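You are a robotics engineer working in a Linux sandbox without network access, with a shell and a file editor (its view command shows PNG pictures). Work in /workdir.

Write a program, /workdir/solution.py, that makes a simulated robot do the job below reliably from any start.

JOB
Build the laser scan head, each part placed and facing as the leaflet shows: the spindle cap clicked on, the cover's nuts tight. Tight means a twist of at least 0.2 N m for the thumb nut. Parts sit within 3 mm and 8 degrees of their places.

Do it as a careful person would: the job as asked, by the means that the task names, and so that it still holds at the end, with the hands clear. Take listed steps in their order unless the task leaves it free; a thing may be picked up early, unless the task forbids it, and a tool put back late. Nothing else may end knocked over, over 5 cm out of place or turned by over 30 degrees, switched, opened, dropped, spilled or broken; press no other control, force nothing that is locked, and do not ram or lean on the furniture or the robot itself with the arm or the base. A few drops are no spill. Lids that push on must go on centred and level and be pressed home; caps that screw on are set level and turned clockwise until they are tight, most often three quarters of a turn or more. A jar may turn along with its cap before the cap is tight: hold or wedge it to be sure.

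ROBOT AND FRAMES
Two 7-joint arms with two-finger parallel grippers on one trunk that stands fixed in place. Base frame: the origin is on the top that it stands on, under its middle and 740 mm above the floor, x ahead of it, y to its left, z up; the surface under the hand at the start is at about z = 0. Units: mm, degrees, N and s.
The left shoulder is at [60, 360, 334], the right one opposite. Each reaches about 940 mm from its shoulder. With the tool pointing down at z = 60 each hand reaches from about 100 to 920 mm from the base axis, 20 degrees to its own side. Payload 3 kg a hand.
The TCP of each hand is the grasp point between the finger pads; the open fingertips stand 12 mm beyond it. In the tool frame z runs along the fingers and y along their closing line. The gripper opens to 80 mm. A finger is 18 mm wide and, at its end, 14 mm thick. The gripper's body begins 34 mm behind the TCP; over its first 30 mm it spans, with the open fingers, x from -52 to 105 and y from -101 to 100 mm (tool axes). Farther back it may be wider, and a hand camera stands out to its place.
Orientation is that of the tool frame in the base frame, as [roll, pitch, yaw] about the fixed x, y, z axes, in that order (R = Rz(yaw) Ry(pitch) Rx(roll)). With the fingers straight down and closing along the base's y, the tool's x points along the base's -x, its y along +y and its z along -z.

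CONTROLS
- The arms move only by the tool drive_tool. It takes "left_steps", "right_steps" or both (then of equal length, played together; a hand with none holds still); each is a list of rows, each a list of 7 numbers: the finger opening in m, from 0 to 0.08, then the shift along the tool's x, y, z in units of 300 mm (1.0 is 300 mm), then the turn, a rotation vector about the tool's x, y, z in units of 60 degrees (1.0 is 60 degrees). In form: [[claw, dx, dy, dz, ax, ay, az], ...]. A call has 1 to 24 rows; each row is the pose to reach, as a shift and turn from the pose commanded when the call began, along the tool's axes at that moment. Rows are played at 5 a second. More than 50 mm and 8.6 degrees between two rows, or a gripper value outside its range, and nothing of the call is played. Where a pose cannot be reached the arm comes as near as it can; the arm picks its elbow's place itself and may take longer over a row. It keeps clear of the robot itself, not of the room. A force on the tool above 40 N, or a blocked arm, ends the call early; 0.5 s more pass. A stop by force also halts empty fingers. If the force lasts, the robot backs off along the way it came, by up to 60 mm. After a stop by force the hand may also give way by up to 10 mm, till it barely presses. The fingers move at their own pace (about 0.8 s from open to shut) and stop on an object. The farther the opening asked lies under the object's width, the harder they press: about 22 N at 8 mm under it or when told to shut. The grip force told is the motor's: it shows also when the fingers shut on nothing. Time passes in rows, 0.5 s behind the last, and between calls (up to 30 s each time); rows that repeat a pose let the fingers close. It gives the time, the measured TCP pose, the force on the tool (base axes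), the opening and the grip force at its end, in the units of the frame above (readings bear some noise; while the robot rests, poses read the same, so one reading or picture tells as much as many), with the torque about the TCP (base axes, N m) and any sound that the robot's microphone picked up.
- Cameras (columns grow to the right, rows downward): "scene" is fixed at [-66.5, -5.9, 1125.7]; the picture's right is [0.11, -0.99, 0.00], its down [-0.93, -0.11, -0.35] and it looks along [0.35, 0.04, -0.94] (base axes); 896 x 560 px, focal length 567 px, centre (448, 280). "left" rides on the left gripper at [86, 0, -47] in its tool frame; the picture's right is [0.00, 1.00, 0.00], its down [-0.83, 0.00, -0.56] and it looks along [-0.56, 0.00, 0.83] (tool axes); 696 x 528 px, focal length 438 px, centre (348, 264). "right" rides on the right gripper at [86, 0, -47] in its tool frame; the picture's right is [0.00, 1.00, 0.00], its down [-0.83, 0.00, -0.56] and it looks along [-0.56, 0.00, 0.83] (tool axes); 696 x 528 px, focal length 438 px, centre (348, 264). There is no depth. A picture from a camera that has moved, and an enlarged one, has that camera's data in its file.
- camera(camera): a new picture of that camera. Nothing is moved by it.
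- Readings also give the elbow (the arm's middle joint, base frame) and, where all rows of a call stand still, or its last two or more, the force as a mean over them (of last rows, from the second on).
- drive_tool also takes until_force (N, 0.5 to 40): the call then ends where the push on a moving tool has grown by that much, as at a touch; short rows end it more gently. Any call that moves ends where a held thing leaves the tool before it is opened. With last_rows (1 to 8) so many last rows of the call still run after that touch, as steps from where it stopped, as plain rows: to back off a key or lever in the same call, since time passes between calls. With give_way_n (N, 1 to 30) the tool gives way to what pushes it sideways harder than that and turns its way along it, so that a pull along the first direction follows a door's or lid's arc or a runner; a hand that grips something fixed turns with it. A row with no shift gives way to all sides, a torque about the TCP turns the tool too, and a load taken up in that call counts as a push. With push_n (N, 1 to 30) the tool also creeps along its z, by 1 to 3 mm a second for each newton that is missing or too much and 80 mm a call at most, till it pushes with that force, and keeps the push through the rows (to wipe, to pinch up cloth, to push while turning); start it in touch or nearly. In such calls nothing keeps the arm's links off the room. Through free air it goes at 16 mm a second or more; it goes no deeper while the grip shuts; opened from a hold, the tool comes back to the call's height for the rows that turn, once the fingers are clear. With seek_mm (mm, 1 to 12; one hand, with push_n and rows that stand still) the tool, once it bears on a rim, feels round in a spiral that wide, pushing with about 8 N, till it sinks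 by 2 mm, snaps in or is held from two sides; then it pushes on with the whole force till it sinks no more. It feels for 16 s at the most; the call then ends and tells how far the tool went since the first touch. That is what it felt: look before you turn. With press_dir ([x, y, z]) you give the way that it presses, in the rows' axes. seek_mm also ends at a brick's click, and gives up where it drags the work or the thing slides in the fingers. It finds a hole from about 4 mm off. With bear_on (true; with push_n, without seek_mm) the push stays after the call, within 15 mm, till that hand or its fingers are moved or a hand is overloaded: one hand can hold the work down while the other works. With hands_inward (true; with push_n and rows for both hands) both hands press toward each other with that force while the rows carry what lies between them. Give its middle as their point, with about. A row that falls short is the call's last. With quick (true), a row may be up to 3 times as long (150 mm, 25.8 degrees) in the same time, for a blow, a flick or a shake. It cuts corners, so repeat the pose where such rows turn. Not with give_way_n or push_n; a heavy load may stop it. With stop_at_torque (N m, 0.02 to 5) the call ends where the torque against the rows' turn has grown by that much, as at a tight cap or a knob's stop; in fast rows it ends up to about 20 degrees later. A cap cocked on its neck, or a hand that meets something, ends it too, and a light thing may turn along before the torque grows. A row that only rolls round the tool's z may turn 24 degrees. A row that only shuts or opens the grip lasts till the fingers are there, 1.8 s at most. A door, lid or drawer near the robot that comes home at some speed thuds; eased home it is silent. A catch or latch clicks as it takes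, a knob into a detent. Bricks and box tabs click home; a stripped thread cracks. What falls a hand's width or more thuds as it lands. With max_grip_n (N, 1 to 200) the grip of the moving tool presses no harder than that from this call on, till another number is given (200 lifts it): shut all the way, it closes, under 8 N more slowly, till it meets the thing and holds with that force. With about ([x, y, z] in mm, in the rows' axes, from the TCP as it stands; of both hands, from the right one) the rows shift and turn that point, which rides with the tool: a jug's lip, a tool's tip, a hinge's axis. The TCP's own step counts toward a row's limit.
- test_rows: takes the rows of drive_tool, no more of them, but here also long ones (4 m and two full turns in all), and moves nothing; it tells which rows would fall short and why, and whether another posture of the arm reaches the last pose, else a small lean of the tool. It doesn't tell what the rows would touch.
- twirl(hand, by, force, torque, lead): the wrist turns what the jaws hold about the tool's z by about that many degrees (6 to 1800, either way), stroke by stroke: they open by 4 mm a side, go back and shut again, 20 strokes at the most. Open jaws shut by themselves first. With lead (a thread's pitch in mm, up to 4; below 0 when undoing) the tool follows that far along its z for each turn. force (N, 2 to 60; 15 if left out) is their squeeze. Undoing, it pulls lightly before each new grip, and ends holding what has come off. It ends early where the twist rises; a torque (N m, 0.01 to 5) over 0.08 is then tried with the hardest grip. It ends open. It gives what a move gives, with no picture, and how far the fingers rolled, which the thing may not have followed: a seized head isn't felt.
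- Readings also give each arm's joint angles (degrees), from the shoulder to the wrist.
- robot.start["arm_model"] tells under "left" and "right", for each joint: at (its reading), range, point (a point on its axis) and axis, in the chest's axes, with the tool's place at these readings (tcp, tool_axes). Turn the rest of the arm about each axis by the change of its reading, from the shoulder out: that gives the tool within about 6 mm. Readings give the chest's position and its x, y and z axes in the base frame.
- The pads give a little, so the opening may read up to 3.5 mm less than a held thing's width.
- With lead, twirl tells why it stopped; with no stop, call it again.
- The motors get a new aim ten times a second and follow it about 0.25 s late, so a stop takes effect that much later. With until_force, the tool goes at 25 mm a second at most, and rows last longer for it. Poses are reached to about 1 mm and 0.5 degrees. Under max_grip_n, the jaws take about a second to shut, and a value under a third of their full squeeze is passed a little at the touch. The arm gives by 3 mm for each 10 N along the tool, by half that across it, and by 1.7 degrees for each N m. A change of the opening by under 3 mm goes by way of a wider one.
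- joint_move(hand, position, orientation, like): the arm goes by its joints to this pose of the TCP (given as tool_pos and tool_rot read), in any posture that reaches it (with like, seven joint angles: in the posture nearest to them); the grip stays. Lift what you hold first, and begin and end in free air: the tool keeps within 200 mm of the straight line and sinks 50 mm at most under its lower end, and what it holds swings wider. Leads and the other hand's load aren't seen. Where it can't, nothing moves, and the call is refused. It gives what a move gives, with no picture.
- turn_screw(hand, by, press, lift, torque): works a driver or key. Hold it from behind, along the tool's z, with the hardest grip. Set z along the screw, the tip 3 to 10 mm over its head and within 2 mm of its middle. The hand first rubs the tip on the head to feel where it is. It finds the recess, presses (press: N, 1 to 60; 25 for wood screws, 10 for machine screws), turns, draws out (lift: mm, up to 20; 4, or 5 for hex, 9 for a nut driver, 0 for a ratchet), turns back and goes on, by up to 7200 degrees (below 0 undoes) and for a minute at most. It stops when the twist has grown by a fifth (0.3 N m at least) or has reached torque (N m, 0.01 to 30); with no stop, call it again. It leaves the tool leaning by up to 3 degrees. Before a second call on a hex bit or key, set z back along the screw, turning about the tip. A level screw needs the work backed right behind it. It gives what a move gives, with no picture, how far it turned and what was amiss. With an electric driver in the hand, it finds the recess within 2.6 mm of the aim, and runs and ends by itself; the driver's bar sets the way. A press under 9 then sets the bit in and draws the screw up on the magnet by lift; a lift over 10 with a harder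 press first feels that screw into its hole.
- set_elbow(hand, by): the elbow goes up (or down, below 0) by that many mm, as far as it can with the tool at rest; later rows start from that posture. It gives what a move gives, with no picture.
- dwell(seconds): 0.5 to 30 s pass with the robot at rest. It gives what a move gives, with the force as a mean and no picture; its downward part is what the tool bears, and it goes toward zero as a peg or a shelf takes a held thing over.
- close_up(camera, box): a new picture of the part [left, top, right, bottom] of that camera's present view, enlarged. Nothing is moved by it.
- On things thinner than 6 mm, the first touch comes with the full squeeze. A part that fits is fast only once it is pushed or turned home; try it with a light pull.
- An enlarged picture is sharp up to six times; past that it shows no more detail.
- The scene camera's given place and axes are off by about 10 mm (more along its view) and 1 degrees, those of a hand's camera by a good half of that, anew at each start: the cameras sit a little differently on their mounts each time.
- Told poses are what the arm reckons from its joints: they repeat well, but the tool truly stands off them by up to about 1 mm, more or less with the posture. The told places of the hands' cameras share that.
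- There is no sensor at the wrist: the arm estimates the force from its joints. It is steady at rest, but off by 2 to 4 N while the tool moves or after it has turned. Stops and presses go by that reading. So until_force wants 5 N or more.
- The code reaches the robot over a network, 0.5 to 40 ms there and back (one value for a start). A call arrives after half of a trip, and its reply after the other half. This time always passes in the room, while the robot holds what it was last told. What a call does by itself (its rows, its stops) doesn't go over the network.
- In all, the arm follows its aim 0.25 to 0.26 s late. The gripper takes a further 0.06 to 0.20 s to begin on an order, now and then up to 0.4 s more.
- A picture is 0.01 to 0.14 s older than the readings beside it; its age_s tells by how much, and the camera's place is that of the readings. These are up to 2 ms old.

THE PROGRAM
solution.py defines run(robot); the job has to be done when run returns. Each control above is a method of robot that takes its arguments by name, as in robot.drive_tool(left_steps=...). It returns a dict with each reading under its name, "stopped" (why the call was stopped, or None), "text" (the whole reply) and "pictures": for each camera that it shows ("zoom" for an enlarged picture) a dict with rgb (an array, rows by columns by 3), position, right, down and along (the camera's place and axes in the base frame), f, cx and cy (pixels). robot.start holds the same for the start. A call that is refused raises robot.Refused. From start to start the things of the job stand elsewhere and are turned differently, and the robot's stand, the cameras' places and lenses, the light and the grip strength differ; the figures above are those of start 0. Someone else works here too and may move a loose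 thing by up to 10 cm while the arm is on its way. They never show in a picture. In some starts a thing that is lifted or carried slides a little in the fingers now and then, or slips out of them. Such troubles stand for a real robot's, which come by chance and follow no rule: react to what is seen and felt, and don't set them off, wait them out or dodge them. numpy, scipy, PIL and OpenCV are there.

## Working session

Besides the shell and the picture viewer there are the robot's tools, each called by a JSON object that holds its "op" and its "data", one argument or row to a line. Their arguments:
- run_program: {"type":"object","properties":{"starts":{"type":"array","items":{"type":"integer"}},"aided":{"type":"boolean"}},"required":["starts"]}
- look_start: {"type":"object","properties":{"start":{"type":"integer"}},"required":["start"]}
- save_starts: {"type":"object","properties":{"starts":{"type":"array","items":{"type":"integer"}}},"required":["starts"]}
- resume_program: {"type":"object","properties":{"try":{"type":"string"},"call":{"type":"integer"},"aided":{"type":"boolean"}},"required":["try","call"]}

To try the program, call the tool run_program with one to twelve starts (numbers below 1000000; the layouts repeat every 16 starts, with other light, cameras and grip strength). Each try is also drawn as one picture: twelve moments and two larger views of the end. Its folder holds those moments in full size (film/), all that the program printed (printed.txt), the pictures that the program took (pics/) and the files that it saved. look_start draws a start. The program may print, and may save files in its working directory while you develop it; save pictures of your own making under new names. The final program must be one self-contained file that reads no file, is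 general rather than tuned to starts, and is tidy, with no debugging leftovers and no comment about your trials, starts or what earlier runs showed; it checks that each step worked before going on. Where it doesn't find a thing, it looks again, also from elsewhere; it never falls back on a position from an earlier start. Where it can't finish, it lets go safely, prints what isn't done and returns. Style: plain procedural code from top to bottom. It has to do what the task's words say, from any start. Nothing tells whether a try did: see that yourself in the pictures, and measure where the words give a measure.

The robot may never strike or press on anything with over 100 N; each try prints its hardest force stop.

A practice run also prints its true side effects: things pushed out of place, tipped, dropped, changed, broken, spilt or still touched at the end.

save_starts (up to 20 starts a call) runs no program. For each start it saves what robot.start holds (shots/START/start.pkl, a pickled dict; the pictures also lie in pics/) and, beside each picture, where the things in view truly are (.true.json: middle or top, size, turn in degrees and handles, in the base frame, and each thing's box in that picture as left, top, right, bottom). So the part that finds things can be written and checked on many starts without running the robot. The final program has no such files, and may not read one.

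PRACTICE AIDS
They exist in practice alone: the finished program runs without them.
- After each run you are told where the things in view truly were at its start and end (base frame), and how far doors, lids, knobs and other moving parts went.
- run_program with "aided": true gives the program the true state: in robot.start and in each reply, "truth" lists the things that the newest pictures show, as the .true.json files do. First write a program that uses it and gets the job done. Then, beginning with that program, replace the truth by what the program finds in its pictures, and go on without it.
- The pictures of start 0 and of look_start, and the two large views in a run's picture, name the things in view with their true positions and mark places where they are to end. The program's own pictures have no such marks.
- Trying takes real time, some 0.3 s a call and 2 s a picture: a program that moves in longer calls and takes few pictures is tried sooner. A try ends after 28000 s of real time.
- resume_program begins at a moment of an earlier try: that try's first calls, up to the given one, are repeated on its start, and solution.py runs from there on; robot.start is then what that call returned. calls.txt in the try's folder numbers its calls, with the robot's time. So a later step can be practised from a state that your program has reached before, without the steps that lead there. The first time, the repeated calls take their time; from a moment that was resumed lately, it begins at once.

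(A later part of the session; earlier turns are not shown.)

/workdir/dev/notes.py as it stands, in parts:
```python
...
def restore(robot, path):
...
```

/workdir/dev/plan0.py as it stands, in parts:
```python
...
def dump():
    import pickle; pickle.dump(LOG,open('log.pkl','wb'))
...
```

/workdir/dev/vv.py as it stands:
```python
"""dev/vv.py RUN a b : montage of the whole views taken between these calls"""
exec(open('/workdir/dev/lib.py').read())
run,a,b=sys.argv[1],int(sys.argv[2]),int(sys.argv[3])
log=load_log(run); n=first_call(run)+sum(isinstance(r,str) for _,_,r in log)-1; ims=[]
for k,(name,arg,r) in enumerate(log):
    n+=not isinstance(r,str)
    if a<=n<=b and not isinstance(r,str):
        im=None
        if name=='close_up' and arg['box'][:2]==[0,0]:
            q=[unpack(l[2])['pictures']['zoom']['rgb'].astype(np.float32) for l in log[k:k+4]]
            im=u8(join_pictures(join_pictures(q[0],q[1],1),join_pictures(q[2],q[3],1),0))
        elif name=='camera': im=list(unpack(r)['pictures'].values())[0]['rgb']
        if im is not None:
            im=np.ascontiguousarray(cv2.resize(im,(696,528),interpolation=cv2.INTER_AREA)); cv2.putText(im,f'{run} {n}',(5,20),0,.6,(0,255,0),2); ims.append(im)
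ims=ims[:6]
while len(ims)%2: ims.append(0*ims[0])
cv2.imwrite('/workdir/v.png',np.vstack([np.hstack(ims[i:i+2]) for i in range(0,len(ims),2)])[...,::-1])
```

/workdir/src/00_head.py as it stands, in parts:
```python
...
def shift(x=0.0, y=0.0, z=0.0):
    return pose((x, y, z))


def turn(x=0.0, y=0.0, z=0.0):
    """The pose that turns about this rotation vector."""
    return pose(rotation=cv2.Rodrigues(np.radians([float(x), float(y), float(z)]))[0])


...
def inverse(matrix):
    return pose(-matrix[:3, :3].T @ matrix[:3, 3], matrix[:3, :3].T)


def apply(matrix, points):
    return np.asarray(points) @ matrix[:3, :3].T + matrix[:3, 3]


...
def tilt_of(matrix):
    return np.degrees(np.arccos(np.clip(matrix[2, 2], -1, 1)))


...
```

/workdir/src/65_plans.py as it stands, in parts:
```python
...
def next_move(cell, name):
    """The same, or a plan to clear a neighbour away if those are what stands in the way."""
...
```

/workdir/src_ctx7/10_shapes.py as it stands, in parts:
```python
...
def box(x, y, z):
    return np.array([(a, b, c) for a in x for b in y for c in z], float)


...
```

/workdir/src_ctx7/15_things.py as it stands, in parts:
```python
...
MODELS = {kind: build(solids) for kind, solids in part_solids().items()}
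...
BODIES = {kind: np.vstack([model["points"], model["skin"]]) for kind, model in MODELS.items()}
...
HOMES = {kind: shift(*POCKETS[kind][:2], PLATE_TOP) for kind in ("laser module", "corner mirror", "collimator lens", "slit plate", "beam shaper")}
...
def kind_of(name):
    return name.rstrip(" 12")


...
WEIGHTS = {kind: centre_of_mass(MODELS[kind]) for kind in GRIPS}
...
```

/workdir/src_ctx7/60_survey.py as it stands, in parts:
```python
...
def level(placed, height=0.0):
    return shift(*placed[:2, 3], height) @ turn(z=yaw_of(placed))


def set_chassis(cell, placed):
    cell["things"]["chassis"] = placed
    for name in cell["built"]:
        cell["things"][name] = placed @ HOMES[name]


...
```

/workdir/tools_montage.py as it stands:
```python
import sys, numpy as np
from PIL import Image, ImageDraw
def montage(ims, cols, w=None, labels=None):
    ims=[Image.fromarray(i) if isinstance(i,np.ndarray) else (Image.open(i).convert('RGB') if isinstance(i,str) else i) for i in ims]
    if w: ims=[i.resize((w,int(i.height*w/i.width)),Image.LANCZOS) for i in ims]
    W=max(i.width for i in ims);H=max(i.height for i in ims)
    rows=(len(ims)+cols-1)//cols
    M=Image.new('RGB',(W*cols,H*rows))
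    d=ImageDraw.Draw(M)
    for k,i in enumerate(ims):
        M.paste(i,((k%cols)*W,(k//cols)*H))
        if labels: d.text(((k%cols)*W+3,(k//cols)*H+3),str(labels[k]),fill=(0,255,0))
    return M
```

```bash
cd /workdir; grep -n "bearing" src/*.py | grep -v "bearing(" ; cat > dev/t_drop.py <<'E'
"""offline: random rest poses on the chassis; is there a plan?"""
exec(open('/workdir/dev/lib.py').read())
def height_map(cell):
    H=np.zeros((500,500),np.float32); C=cell['things']['chassis']
    X,Y=np.meshgrid(np.arange(500)-250.,np.arange(500)-250.,indexing='ij')
    for name in ['chassis']+cell['built']:
        P=inverse(C)@cell['things'][name]
        solids=MODELS[kind_of(name)]['solids']+([box((-140,140),(-85,85),(0,4))] if name=='clear cover' else [])
        for c in solids:
            E=ConvexHull(apply(P,c)).equations; lo=np.floor(apply(P,c).min(0)).astype(int)+249; hi=np.ceil(apply(P,c).max(0)).astype(int)+252
            s=np.s_[lo[0]:hi[0],lo[1]:hi[1]]; v=X[s][...,None]*E[:,0]+Y[s][...,None]*E[:,1]+E[:,3]-0.3
            up=E[:,2]>1e-6; dn=E[:,2]<-1e-6; side=~up&~dn
            top=(-v[...,up]/E[up,2]).min(-1); bot=(-v[...,dn]/E[dn,2]).max(-1); ok=(top>=bot)&(v[...,side]<=0).all(-1)
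            H[s]=np.maximum(H[s],np.where(ok,top,0))
    return H
def drop(cell,name,H,rng,xy):
    kind=kind_of(name); B=BODIES[kind]-WEIGHTS[kind]
    R=(turn(z=rng.uniform(0,360))@turn(*rng.normal(0,1,3)*(50,50,0))); p=np.array(xy,float)
    def h(R,p):
        q=B@R[:3,:3].T; return (ndimage.map_coordinates(H,(q[:,:2]+p+250).T,order=1)-q[:,2]).max()
    z=h(R,p)
    for k in range(1500):
        s=10**rng.uniform(-1,0); R2=turn(*rng.normal(0,5*s,3))@R; p2=p+rng.normal(0,1.2*s,2); z2=h(R2,p2)
        if z2<z-0.12*np.linalg.norm(p2-p): R,p,z=R2,p2,z2
    return cell['things']['chassis']@shift(*p,z)@R@shift(*-WEIGHTS[kind])
if __name__=='__main__':
    rng=np.random.default_rng(int(sys.argv[1])); names=list(HOMES); out=[]
    runs=['028_start64/ck_57','028_start65/ck_57','028_start66/ck_57','028_start67/ck_57','028_start69/ck_57','028_start71/ck_57','028_start75/ck_57','028_start77/ck_57','028_start78/ck_57','028_start79/ck_57']
    runs=[sorted(glob.glob('/workdir/runs/'+r.split('/')[0]+'/ck_*.pkl'),key=lambda f:int(f.split('ck_')[1][:-4]))[0] for r in runs]
    for trial in range(int(sys.argv[2])):
        run=runs[rng.integers(len(runs))]; cell=restore(None,run); k=trial%12; k+=k>=10; name=names[k]
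        cell['built']=names[:k]; set_chassis(cell,cell['things']['chassis']); H=height_map(cell)
        xy=HOMES[name][:2,3]+rng.normal(0,30,2) if rng.random()<.5 else rng.uniform((-130,-80),(130,80))
        P=drop(cell,name,H,rng,np.clip(xy,(-130,-80),(130,80))); cell['things'][name]=level(P,P[2,3]) if tilt_of(P)<4 else P
        t0=time.time(); p=next_move(cell,name); L=inverse(cell['things']['chassis'])@P
        print(run.split('/')[-2],name,apply(L,WEIGHTS[kind_of(name)]).round(),'tilt',round(tilt_of(P)),'->',p and (p['name']==name,p['deed'],round(float(p['cost']),1),round(float(p['opening']-p['width'])),round(tilt_of(p['goal']))),f'{time.time()-t0:.0f}s',flush=True)
        if not p: out.append((run,name,P))
    pickle.dump(out,open(f'/tmp/drops{sys.argv[1]}.pkl','wb'))
E
(OMP_NUM_THREADS=1 timeout 570 python dev/t_drop.py 1 36 > /tmp/d1.txt 2>&1 &  OMP_NUM_THREADS=1 timeout 570 python dev/t_drop.py 2 36 > /tmp/d2.txt 2>&1; wait); cat /tmp/d1.txt /tmp/d2.txt
```

```text
src/60_survey.py:169:def get_bearings(cell):
src/70_handling.py:132:def take_bearings(cell, hand, watched):
src/70_handling.py:321:    views = take_bearings(cell, hand, watched)
src/70_handling.py:343:        if not (holds(cell, hand) and measure_hold(cell, hand, take_bearings(cell, hand, watched))):
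src/90_run.py:36:    if get_bearings(cell):
028_start69 laser module [-87.  73.  40.] tilt 16 -> (True, 'seat', 3.6, 11, 0) 0s
028_start71 corner mirror [-71. -76.  25.] tilt 90 -> (True, 'turn', 13.4, 11, 90) 7s
028_start65 collimator lens [36. 57. 29.] tilt 90 -> (True, 'turn', 11.4, 11, 6) 11s
028_start64 slit plate [28. 25. 28.] tilt 72 -> (True, 'turn', 9.4, 11, 3) 15s
028_start64 beam shaper [-19. -25.  30.] tilt 90 -> (True, 'turn', 13.3, 11, 90) 14s
028_start79 polygon mirror [-107.   13.   38.] tilt 90 -> (True, 'turn', 10.8, 11, 6) 18s
028_start66 spindle cap [ 87. -23.  56.] tilt 90 -> (True, 'turn', 12.1, 11, 90) 10s
028_start79 beam sensor [-40. -48.  29.] tilt 74 -> (True, 'turn', 8.6, 11, 1) 13s
028_start78 sloped mirror [-22.  11.  30.] tilt 33 -> (True, 'stand', 18.8, 11, 0) 25s
028_start78 scan lens [ 21. -47.  38.] tilt 8 -> (True, 'seat', 0.7, 11, 0) 0s
028_start67 thumb nut 1 [-39. -64.  80.] tilt 58 -> (True, 'turn', 5.8, 11, 2) 14s
028_start67 thumb nut 2 [124.  64.  79.] tilt 90 -> (True, 'turn', 10.3, 11, 12) 12s
028_start71 laser module [67. -2. 43.] tilt 87 -> (True, 'turn', 8.2, 11, 3) 14s
028_start66 corner mirror [ 90. 101.  16.] tilt 0 -> (True, 'seat', 5.4, 11, 0) 0s
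028_start75 collimator lens [ 2.  8. 30.] tilt 90 -> (True, 'turn', 10.8, 11, 8) 14s
028_start75 slit plate [-33. 101.  15.] tilt 113 -> (True, 'turn', 14.3, 11, 83) 7s
028_start77 beam shaper [26. 73. 36.] tilt 29 -> (True, 'stand', 14.3, 11, 0) 9s
028_start75 polygon mirror [-38. -47.  29.] tilt 0 -> (True, 'seat', 2.9, 11, 0) 1s
028_start69 spindle cap [ 36. -33.  22.] tilt 0 -> (True, 'turn', 5.5, 11, 0) 51s
028_start64 beam sensor [-72. -61.  31.] tilt 90 -> (True, 'turn', 10.7, 11, 0) 14s
028_start75 sloped mirror [-34.  16.  39.] tilt 89 -> (True, 'turn', 10.9, 11, 5) 24s
028_start65 scan lens [-76.  20.  30.] tilt 0 -> (True, 'turn', 22.6, 5, 0) 36s
028_start77 thumb nut 1 [130.  41.  80.] tilt 57 -> (True, 'turn', 5.9, 11, 1) 14s
028_start75 thumb nut 2 [70. 59. 80.] tilt 57 -> (True, 'turn', 7.3, 11, 6) 21s
028_start64 laser module [-129.   42.   35.] tilt 90 -> (True, 'turn', 9.9, 11, 1) 11s
028_start65 corner mirror [-22.  32.  32.] tilt 101 -> (True, 'turn', 15.3, 11, 90) 14s
028_start79 collimator lens [-52.  99.  15.] tilt 102 -> (True, 'turn', 15.2, 11, 88) 4s
028_start77 slit plate [-83.  15.  21.] tilt 90 -> (True, 'turn', 22.7, 5, 90) 15s
028_start66 beam shaper [60. 75. 35.] tilt 71 -> (True, 'turn', 8.6, 11, 2) 15s
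028_start65 polygon mirror [ 49. -53.  38.] tilt 90 -> (True, 'turn', 12.9, 11, 90) 19s
028_start75 spindle cap [37. 53. 58.] tilt 3 -> (True, 'seat', 4.7, 11, 0) 4s
028_start67 beam sensor [-73. -64.  28.] tilt 90 -> (True, 'turn', 15.8, 11, 90) 6s
028_start69 sloped mirror [ -3. -57.  31.] tilt 131 -> (True, 'turn', 20.9, 11, 134) 8s
028_start67 scan lens [14. 17. 32.] tilt 33 -> (True, 'seat', 18.8, 11, 0) 31s
028_start79 thumb nut 1 [131. -20.  80.] tilt 57 -> (True, 'turn', 7.5, 11, 3) 16s
028_start65 thumb nut 2 [-124.   29.   80.] tilt 57 -> (True, 'turn', 5.5, 11, 1) 11s
028_start78 laser module [-102.  -22.   37.] tilt 59 -> (True, 'turn', 10.9, 11, 3) 16s
028_start66 corner mirror [-86.  49.  66.] tilt 90 -> (True, 'turn', 10.7, 11, 12) 5s
028_start75 collimator lens [95. 14. 32.] tilt 0 -> (True, 'seat', 2.9, 11, 0) 0s
028_start71 slit plate [-6. 44. 29.] tilt 92 -> (True, 'turn', 15.6, 11, 90) 23s
028_start69 beam shaper [-113.   60.   66.] tilt 90 -> (True, 'turn', 12.6, 11, 90) 7s
028_start69 polygon mirror [ 39. -18.  26.] tilt 11 -> (True, 'seat', 11.7, 5, 0) 8s
028_start67 spindle cap [118. -55.  22.] tilt 0 -> (True, 'turn', 4.7, 11, 0) 28s
028_start78 beam sensor [-49.  80.  27.] tilt 94 -> (True, 'turn', 13.4, 11, 4) 12s
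028_start67 sloped mirror [65. 10. 41.] tilt 43 -> (True, 'turn', 7.8, 11, 2) 18s
028_start78 scan lens [-103.   -1.   42.] tilt 90 -> (True, 'turn', 13.5, 11, 8) 33s
028_start79 thumb nut 1 [-113.   25.   76.] tilt 0 -> (True, 'seat', 2.3, 11, 0) 3s
028_start67 thumb nut 2 [-129.   32.   79.] tilt 90 -> (True, 'turn', 10.3, 11, 6) 11s
028_start67 laser module [ 3. 98. 21.] tilt 58 -> (True, 'turn', 7.1, 11, 2) 6s
028_start69 corner mirror [136.  24.  25.] tilt 90 -> (True, 'turn', 13.9, 11, 90) 7s
028_start78 collimator lens [-20.  52.  29.] tilt 90 -> (True, 'turn', 12.8, 11, 90) 9s
028_start77 slit plate [-29.  99.  15.] tilt 64 -> (True, 'turn', 9.0, 11, 1) 4s
028_start66 beam shaper [-16. -24.  29.] tilt 89 -> (True, 'turn', 12.9, 11, 89) 12s
028_start66 polygon mirror [107. -47.  31.] tilt 26 -> (True, 'seat', 16.6, 11, 0) 13s
028_start69 spindle cap [113. -19.  24.] tilt 90 -> (True, 'turn', 18.2, 11, 34) 11s
028_start77 beam sensor [ 41. -53.  30.] tilt 0 -> (True, 'stand', 28.3, 11, 0) 22s
028_start65 sloped mirror [-6.  8. 27.] tilt 71 -> (True, 'turn', 9.2, 11, 8) 17s
028_start77 scan lens [ -9. -58.  28.] tilt 108 -> (True, 'turn', 14.2, 11, 93) 28s
028_start75 thumb nut 1 [128.  12.  80.] tilt 90 -> (True, 'turn', 10.7, 11, 60) 71s
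028_start77 thumb nut 2 [-83. -20.  80.] tilt 57 -> (True, 'turn', 20.4, 11, 90) 24s
028_start71 laser module [-131.   32.   35.] tilt 90 -> (True, 'turn', 9.8, 11, 0) 20s
028_start75 corner mirror [ 27. -73.  36.] tilt 25 -> (True, 'seat', 2.1, 11, 0) 1s
028_start71 collimator lens [-45. 100.  15.] tilt 62 -> (True, 'turn', 12.1, 11, 8) 3s
028_start64 slit plate [-101.  -45.   38.] tilt 90 -> (True, 'turn', 8.9, 11, 0) 9s
028_start77 beam shaper [73. 27. 28.] tilt 91 -> (True, 'turn', 15.5, 11, 90) 12s
028_start79 polygon mirror [ 98. -59.  31.] tilt 25 -> (True, 'seat', 10.5, 11, 0) 9s
028_start65 spindle cap [143. -94.  10.] tilt 90 -> (True, 'turn', 13.2, 11, 27) 5s
028_start65 beam sensor [ 25. -67.  30.] tilt 108 -> (True, 'turn', 14.4, 11, 94) 9s
028_start66 sloped mirror [ 5. 85. 39.] tilt 91 -> (True, 'turn', 8.5, 11, 2) 9s
028_start75 scan lens [111.   3.  30.] tilt 0 -> (True, 'turn', 10.5, 11, 0) 30s
028_start71 thumb nut 1 [68. 74. 76.] tilt 0 -> (True, 'seat', 2.3, 11, 0) 4s
028_start65 thumb nut 2 [-45. -52.  76.] tilt 0 -> (True, 'seat', 2.3, 11, 0) 5s
```

```bash
cd /workdir; diff -rq src src_ctx7; cat src/20_edges.py; sed -n 1,75p src/50_search.py
```

```text
Files src/00_head.py and src_ctx7/00_head.py differ
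Files src/30_arm.py and src_ctx7/30_arm.py differ
Files src/65_plans.py and src_ctx7/65_plans.py differ
Files src/70_handling.py and src_ctx7/70_handling.py differ
# ---------------------------------------------------------------- fitting models to the edges in pictures

def project(view, points):
    """Pixels of points that are given in the camera's frame."""
    return points[..., :2] / np.maximum(points[..., 2:], 1.0) * view["f"] + view["centre"]


def sample(image, pixels):
    flat = pixels.reshape(len(pixels), -1, 2).astype(np.float32)
    values = cv2.remap(image, flat, None, cv2.INTER_LINEAR, borderMode=cv2.BORDER_REPLICATE)
    return values.reshape(*pixels.shape[:-1], *image.shape[2:])


def edge_points(view, model, placed, screens=()):
    """The edge points of a model at this pose that show in the view, with their pixels and normals there.

    screens are (model, pose) of things that may hide it.
    """
    placed = inverse(view["camera"]) @ placed
    shown = shown_edges(model, inverse(placed)[:3, 3])
    points = apply(placed, model["points"][shown])
    pixels = project(view, points)
    height, width = view["image"].shape[:2]
    keep = (points[:, 2] > 20) & (pixels > 3).all(1) & (pixels < (width - 4, height - 4)).all(1)
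    keep[keep] = ~behind_balls(view["balls"], apply(view["camera"], points[keep]), view["camera"][:3, 3])
    for screen, where in [*view["screens"], *screens]:
        if keep.any():
            back = inverse(where) @ view["camera"]
            keep[keep] = ~hidden(screen, apply(back, points[keep]), back[:3, 3])
    along = project(view, points + 0.1 * model["tangents"][shown] @ placed[:3, :3].T) - pixels
    keep &= np.linalg.norm(along, axis=1) > 0.02 * view["f"] / points[:, 2]
    along = unit(along[keep])
    return shown[keep], pixels[keep], np.c_[-along[:, 1], along[:, 0]]


def edges_across(view, pixels, normals, reach):
    """Up to three edges that cross each normal: their offsets from the pixel and their strengths (0 to 1)."""
    offsets = np.arange(-int(reach) - 3, int(reach) + 3.1, 0.5)
    along = np.c_[normals[:, 1], -normals[:, 0]]
    line = pixels[:, None] + offsets[:, None] * normals[:, None]
    profile = sum(sample(view["image"], line + side * along[:, None]) for side in (-1.5, 0, 1.5)) / 3
    step = np.linalg.norm(profile[:, 4:] - profile[:, :-4], axis=2)
    level = np.linalg.norm(profile[:, 2:-2], axis=2)
    before, here, after = step[:, :-2], step[:, 1:-1], step[:, 2:]
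    contrast = np.where((here > before) & (here >= after), here / (view["noise"] + 0.04 * level[:, 1:-1]), 0)
    best = np.argsort(-contrast, 1)[:, :3]
    before, here, after, contrast = (np.take_along_axis(a, best, 1) for a in (before, here, after, contrast))
    fine = 0.25 * (after - before) / np.maximum(2 * here - before - after, 1e-3)
    return offsets[3:-3][best] + np.clip(fine, -0.25, 0.25), contrast ** 2 / (contrast ** 2 + 4) * (contrast > 0.8)


def fit(model, views, start, spread, reaches, screens=(), pivot=None):
    """Moves a model from the pose start till it lies on the edges in the views.

    spread tells how far it may be expected to shift along and turn about the axes of the pose pivot (by default,
    its own), reaches how far to search (mm) in each round. Returns the pose, and the share of its edges that were found.
    """
    pivot = start if pivot is None else pivot
    spread, numbers = np.array(spread, float), np.zeros(6)

    def place(values):
        return pivot @ nudge(values) @ inverse(pivot) @ start

    for reach in reaches:
        found = []
        for view in views:
            shown, pixels, normals = edge_points(view, model, place(numbers), screens)
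            if len(shown) > 3:
                points = [apply(inverse(view["camera"]) @ place(numbers + little), model["points"][shown]) for little in np.eye(6) / 100]
                width = np.clip(reach * view["f"] / np.median(points[0][:, 2]), 1.5, 40)
                slopes = ((project(view, np.array(points)) - pixels) * normals).sum(2).T * 100
                found.append((slopes, *edges_across(view, pixels, normals, width), np.full(len(shown), width)))
        if not found:
            return start, 0.0
        slopes, offsets, strengths, widths = (np.concatenate(column) for column in zip(*found))
        change = np.zeros(6)
        for share in (0.6, 0.45, 0.35, 0.3, 0.3):
            misses = offsets - (slopes @ change)[:, None]
            blur = np.maximum(share * widths, 0.6)
            belief = strengths * np.exp(-0.5 * (misses / blur[:, None]) ** 2)
            weights = belief / (belief.sum(1, keepdims=True) + 0.15) / blur[:, None] ** 2 / 4
            firmness = slopes.T @ (slopes * weights.sum(1)[:, None]) + np.diag(spread ** -2.0)
            change += np.linalg.solve(firmness, slopes.T @ (weights * misses).sum(1) - (numbers + change) / spread ** 2)
        numbers = numbers + change
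    near = np.abs(offsets - (slopes @ change)[:, None]) < np.maximum(1.0, 0.5 * widths[:, None])
    return place(numbers), float(np.minimum(1, 2 * (strengths * near).max(1)).sum() / (len(near) + 5))

# ---------------------------------------------------------------- searching the bench

# How a face of each colour counts where the picture is dark, red, light or plain; first for faces that look up.
COLOUR_VOTES = np.array([[(1, -1, -1, -0.8), (-0.8, 1.5, -1, -0.8), (-1, -1, 1, -0.4), (-0.4, -0.6, 0.2, 0), (0, -0.6, 0, 0), (-0.6, -1, 0.5, 0)],
                         [(1, -1, -1, -0.8), (-0.5, 1.5, -1, -0.8), (-0.6, -1, 0.4, 0), (-0.3, -0.6, 0.2, 0), (0.3, -0.6, 0, 0), (-0.5, -1, 0.3, 0)]],
                        np.float32)[:, [0, 2, 1, 3, 4, 5, 0]]


def soft_step(values):
    return 0.5 + 0.5 * np.tanh(values)


def bench_maps(view, centre, size, step):
    """What a view shows of a level square of size x size cells of step mm.

    The layers are: the two parts of the edges' doubled direction, dark, red, light, plain, and in sight.
    """
    back = inverse(view["camera"])
    first = apply(back, centre - (size * step / 2 + step / 4) * np.array([1, 1, 0]))
    to_picture = np.vstack([np.c_[view["f"] * np.eye(2), view["centre"]], (0, 0, 1)]) @ np.c_[back[:3, :2] * step / 2, first]

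    def flattened(image):
        fine = cv2.warpPerspective(image, to_picture, (2 * size, 2 * size), flags=cv2.INTER_LINEAR | cv2.WARP_INVERSE_MAP)
        return cv2.resize(fine.astype(np.float32), (size, size), interpolation=cv2.INTER_AREA)

    depth = first[2] + step * (np.arange(size) * back[2, 0] + np.arange(size)[:, None] * back[2, 1])
    seen = flattened(view["clear"]) * (depth > 20)
    seen = cv2.erode((seen > 0.99).astype(np.float32), np.ones((3, 3)))
    if seen.sum() < 0.02 * seen.size:
        return np.zeros((7, size, size), np.float32)
    patch = flattened(view["image"])
    smooth = cv2.GaussianBlur(np.log(patch + 30), (0, 0), 0.7)
    across, along = (cv2.Sobel(smooth, cv2.CV_32F, *order) / 8 for order in ((1, 0), (0, 1)))
    twice = np.array([(across ** 2 - along ** 2).sum(2), (2 * across * along).sum(2)])
    twice /= np.hypot(*twice) + 0.06 ** 2
    r, g, b = np.log((patch + 8) / (np.median(patch[seen > 0], 0) + 8)).transpose(2, 0, 1)
    red = soft_step((r + b - 0.9 * g - 0.35) / 0.15) * soft_step((r - g - 0.1) / 0.1)
    dark, light = soft_step((-g - 0.8) / 0.2) * (1 - red), soft_step((g - 0.3) / 0.12)
    return np.array([*twice, dark, red, light, np.maximum(1 - dark - red - light, 0), np.ones_like(seen)], np.float32) * seen


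def stencil(view, model, placed, centre, size, step):
    """How the layers of bench_maps count for a model at this pose."""
    eye = view["camera"][:3, 3]

    def flat(points):
        return (eye + (points - eye) * ((centre[2] - eye[2]) / (points[:, 2:] - eye[2])))[:, :2]

    own_eye = apply(inverse(placed), eye)
    shown = shown_edges(model, own_eye)
    points = apply(placed, model["points"][shown])
    edge = flat(points)
    along = flat(points + model["tangents"][shown] * model["lengths"][shown, None] @ placed[:3, :3].T) - edge
    length, angle = np.hypot(*along.T), 2 * np.arctan2(along[:, 0], -along[:, 1])
    edge_votes = np.zeros((len(edge), 7))
    edge_votes[:, [0, 1, 6]] = np.c_[np.cos(angle), np.sin(angle), np.full(len(edge), -0.3)] * length[:, None] * 5 * step
    facing = (unit(own_eye - model["skin"]) * model["skin normals"]).sum(1)
    shown = np.flatnonzero(facing > 0.1)
    shown = shown[~hidden(model, model["skin"][shown], own_eye)]
    sideways = (model["skin normals"][shown] @ placed[2, :3] < 0.8).astype(int)
    skin_votes = np.zeros((len(shown), 7))
    skin_votes[:, 2:6] = COLOUR_VOTES[sideways, model["skin colours"][shown]] * facing[shown, None] * model["patch"]
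    points = np.vstack([points, apply(placed, model["skin"][shown])])
    low = points[:, 2] < centre[2] + 45
    cells = np.rint((flat(points[low]) - centre[:2]) / step).astype(int) % size
    layers = np.zeros((size, size, 7), np.float32)
    np.add.at(layers, (cells[:, 1], cells[:, 0]), np.vstack([edge_votes, skin_votes])[low])
    return layers.transpose(2, 0, 1)


def search(views, options, centre, span, step):
    """Lays models on the bench within span mm of centre and tells how well they match the views.

    options are (model, poses about the origin). For each the best (score, pose) is returned.
```

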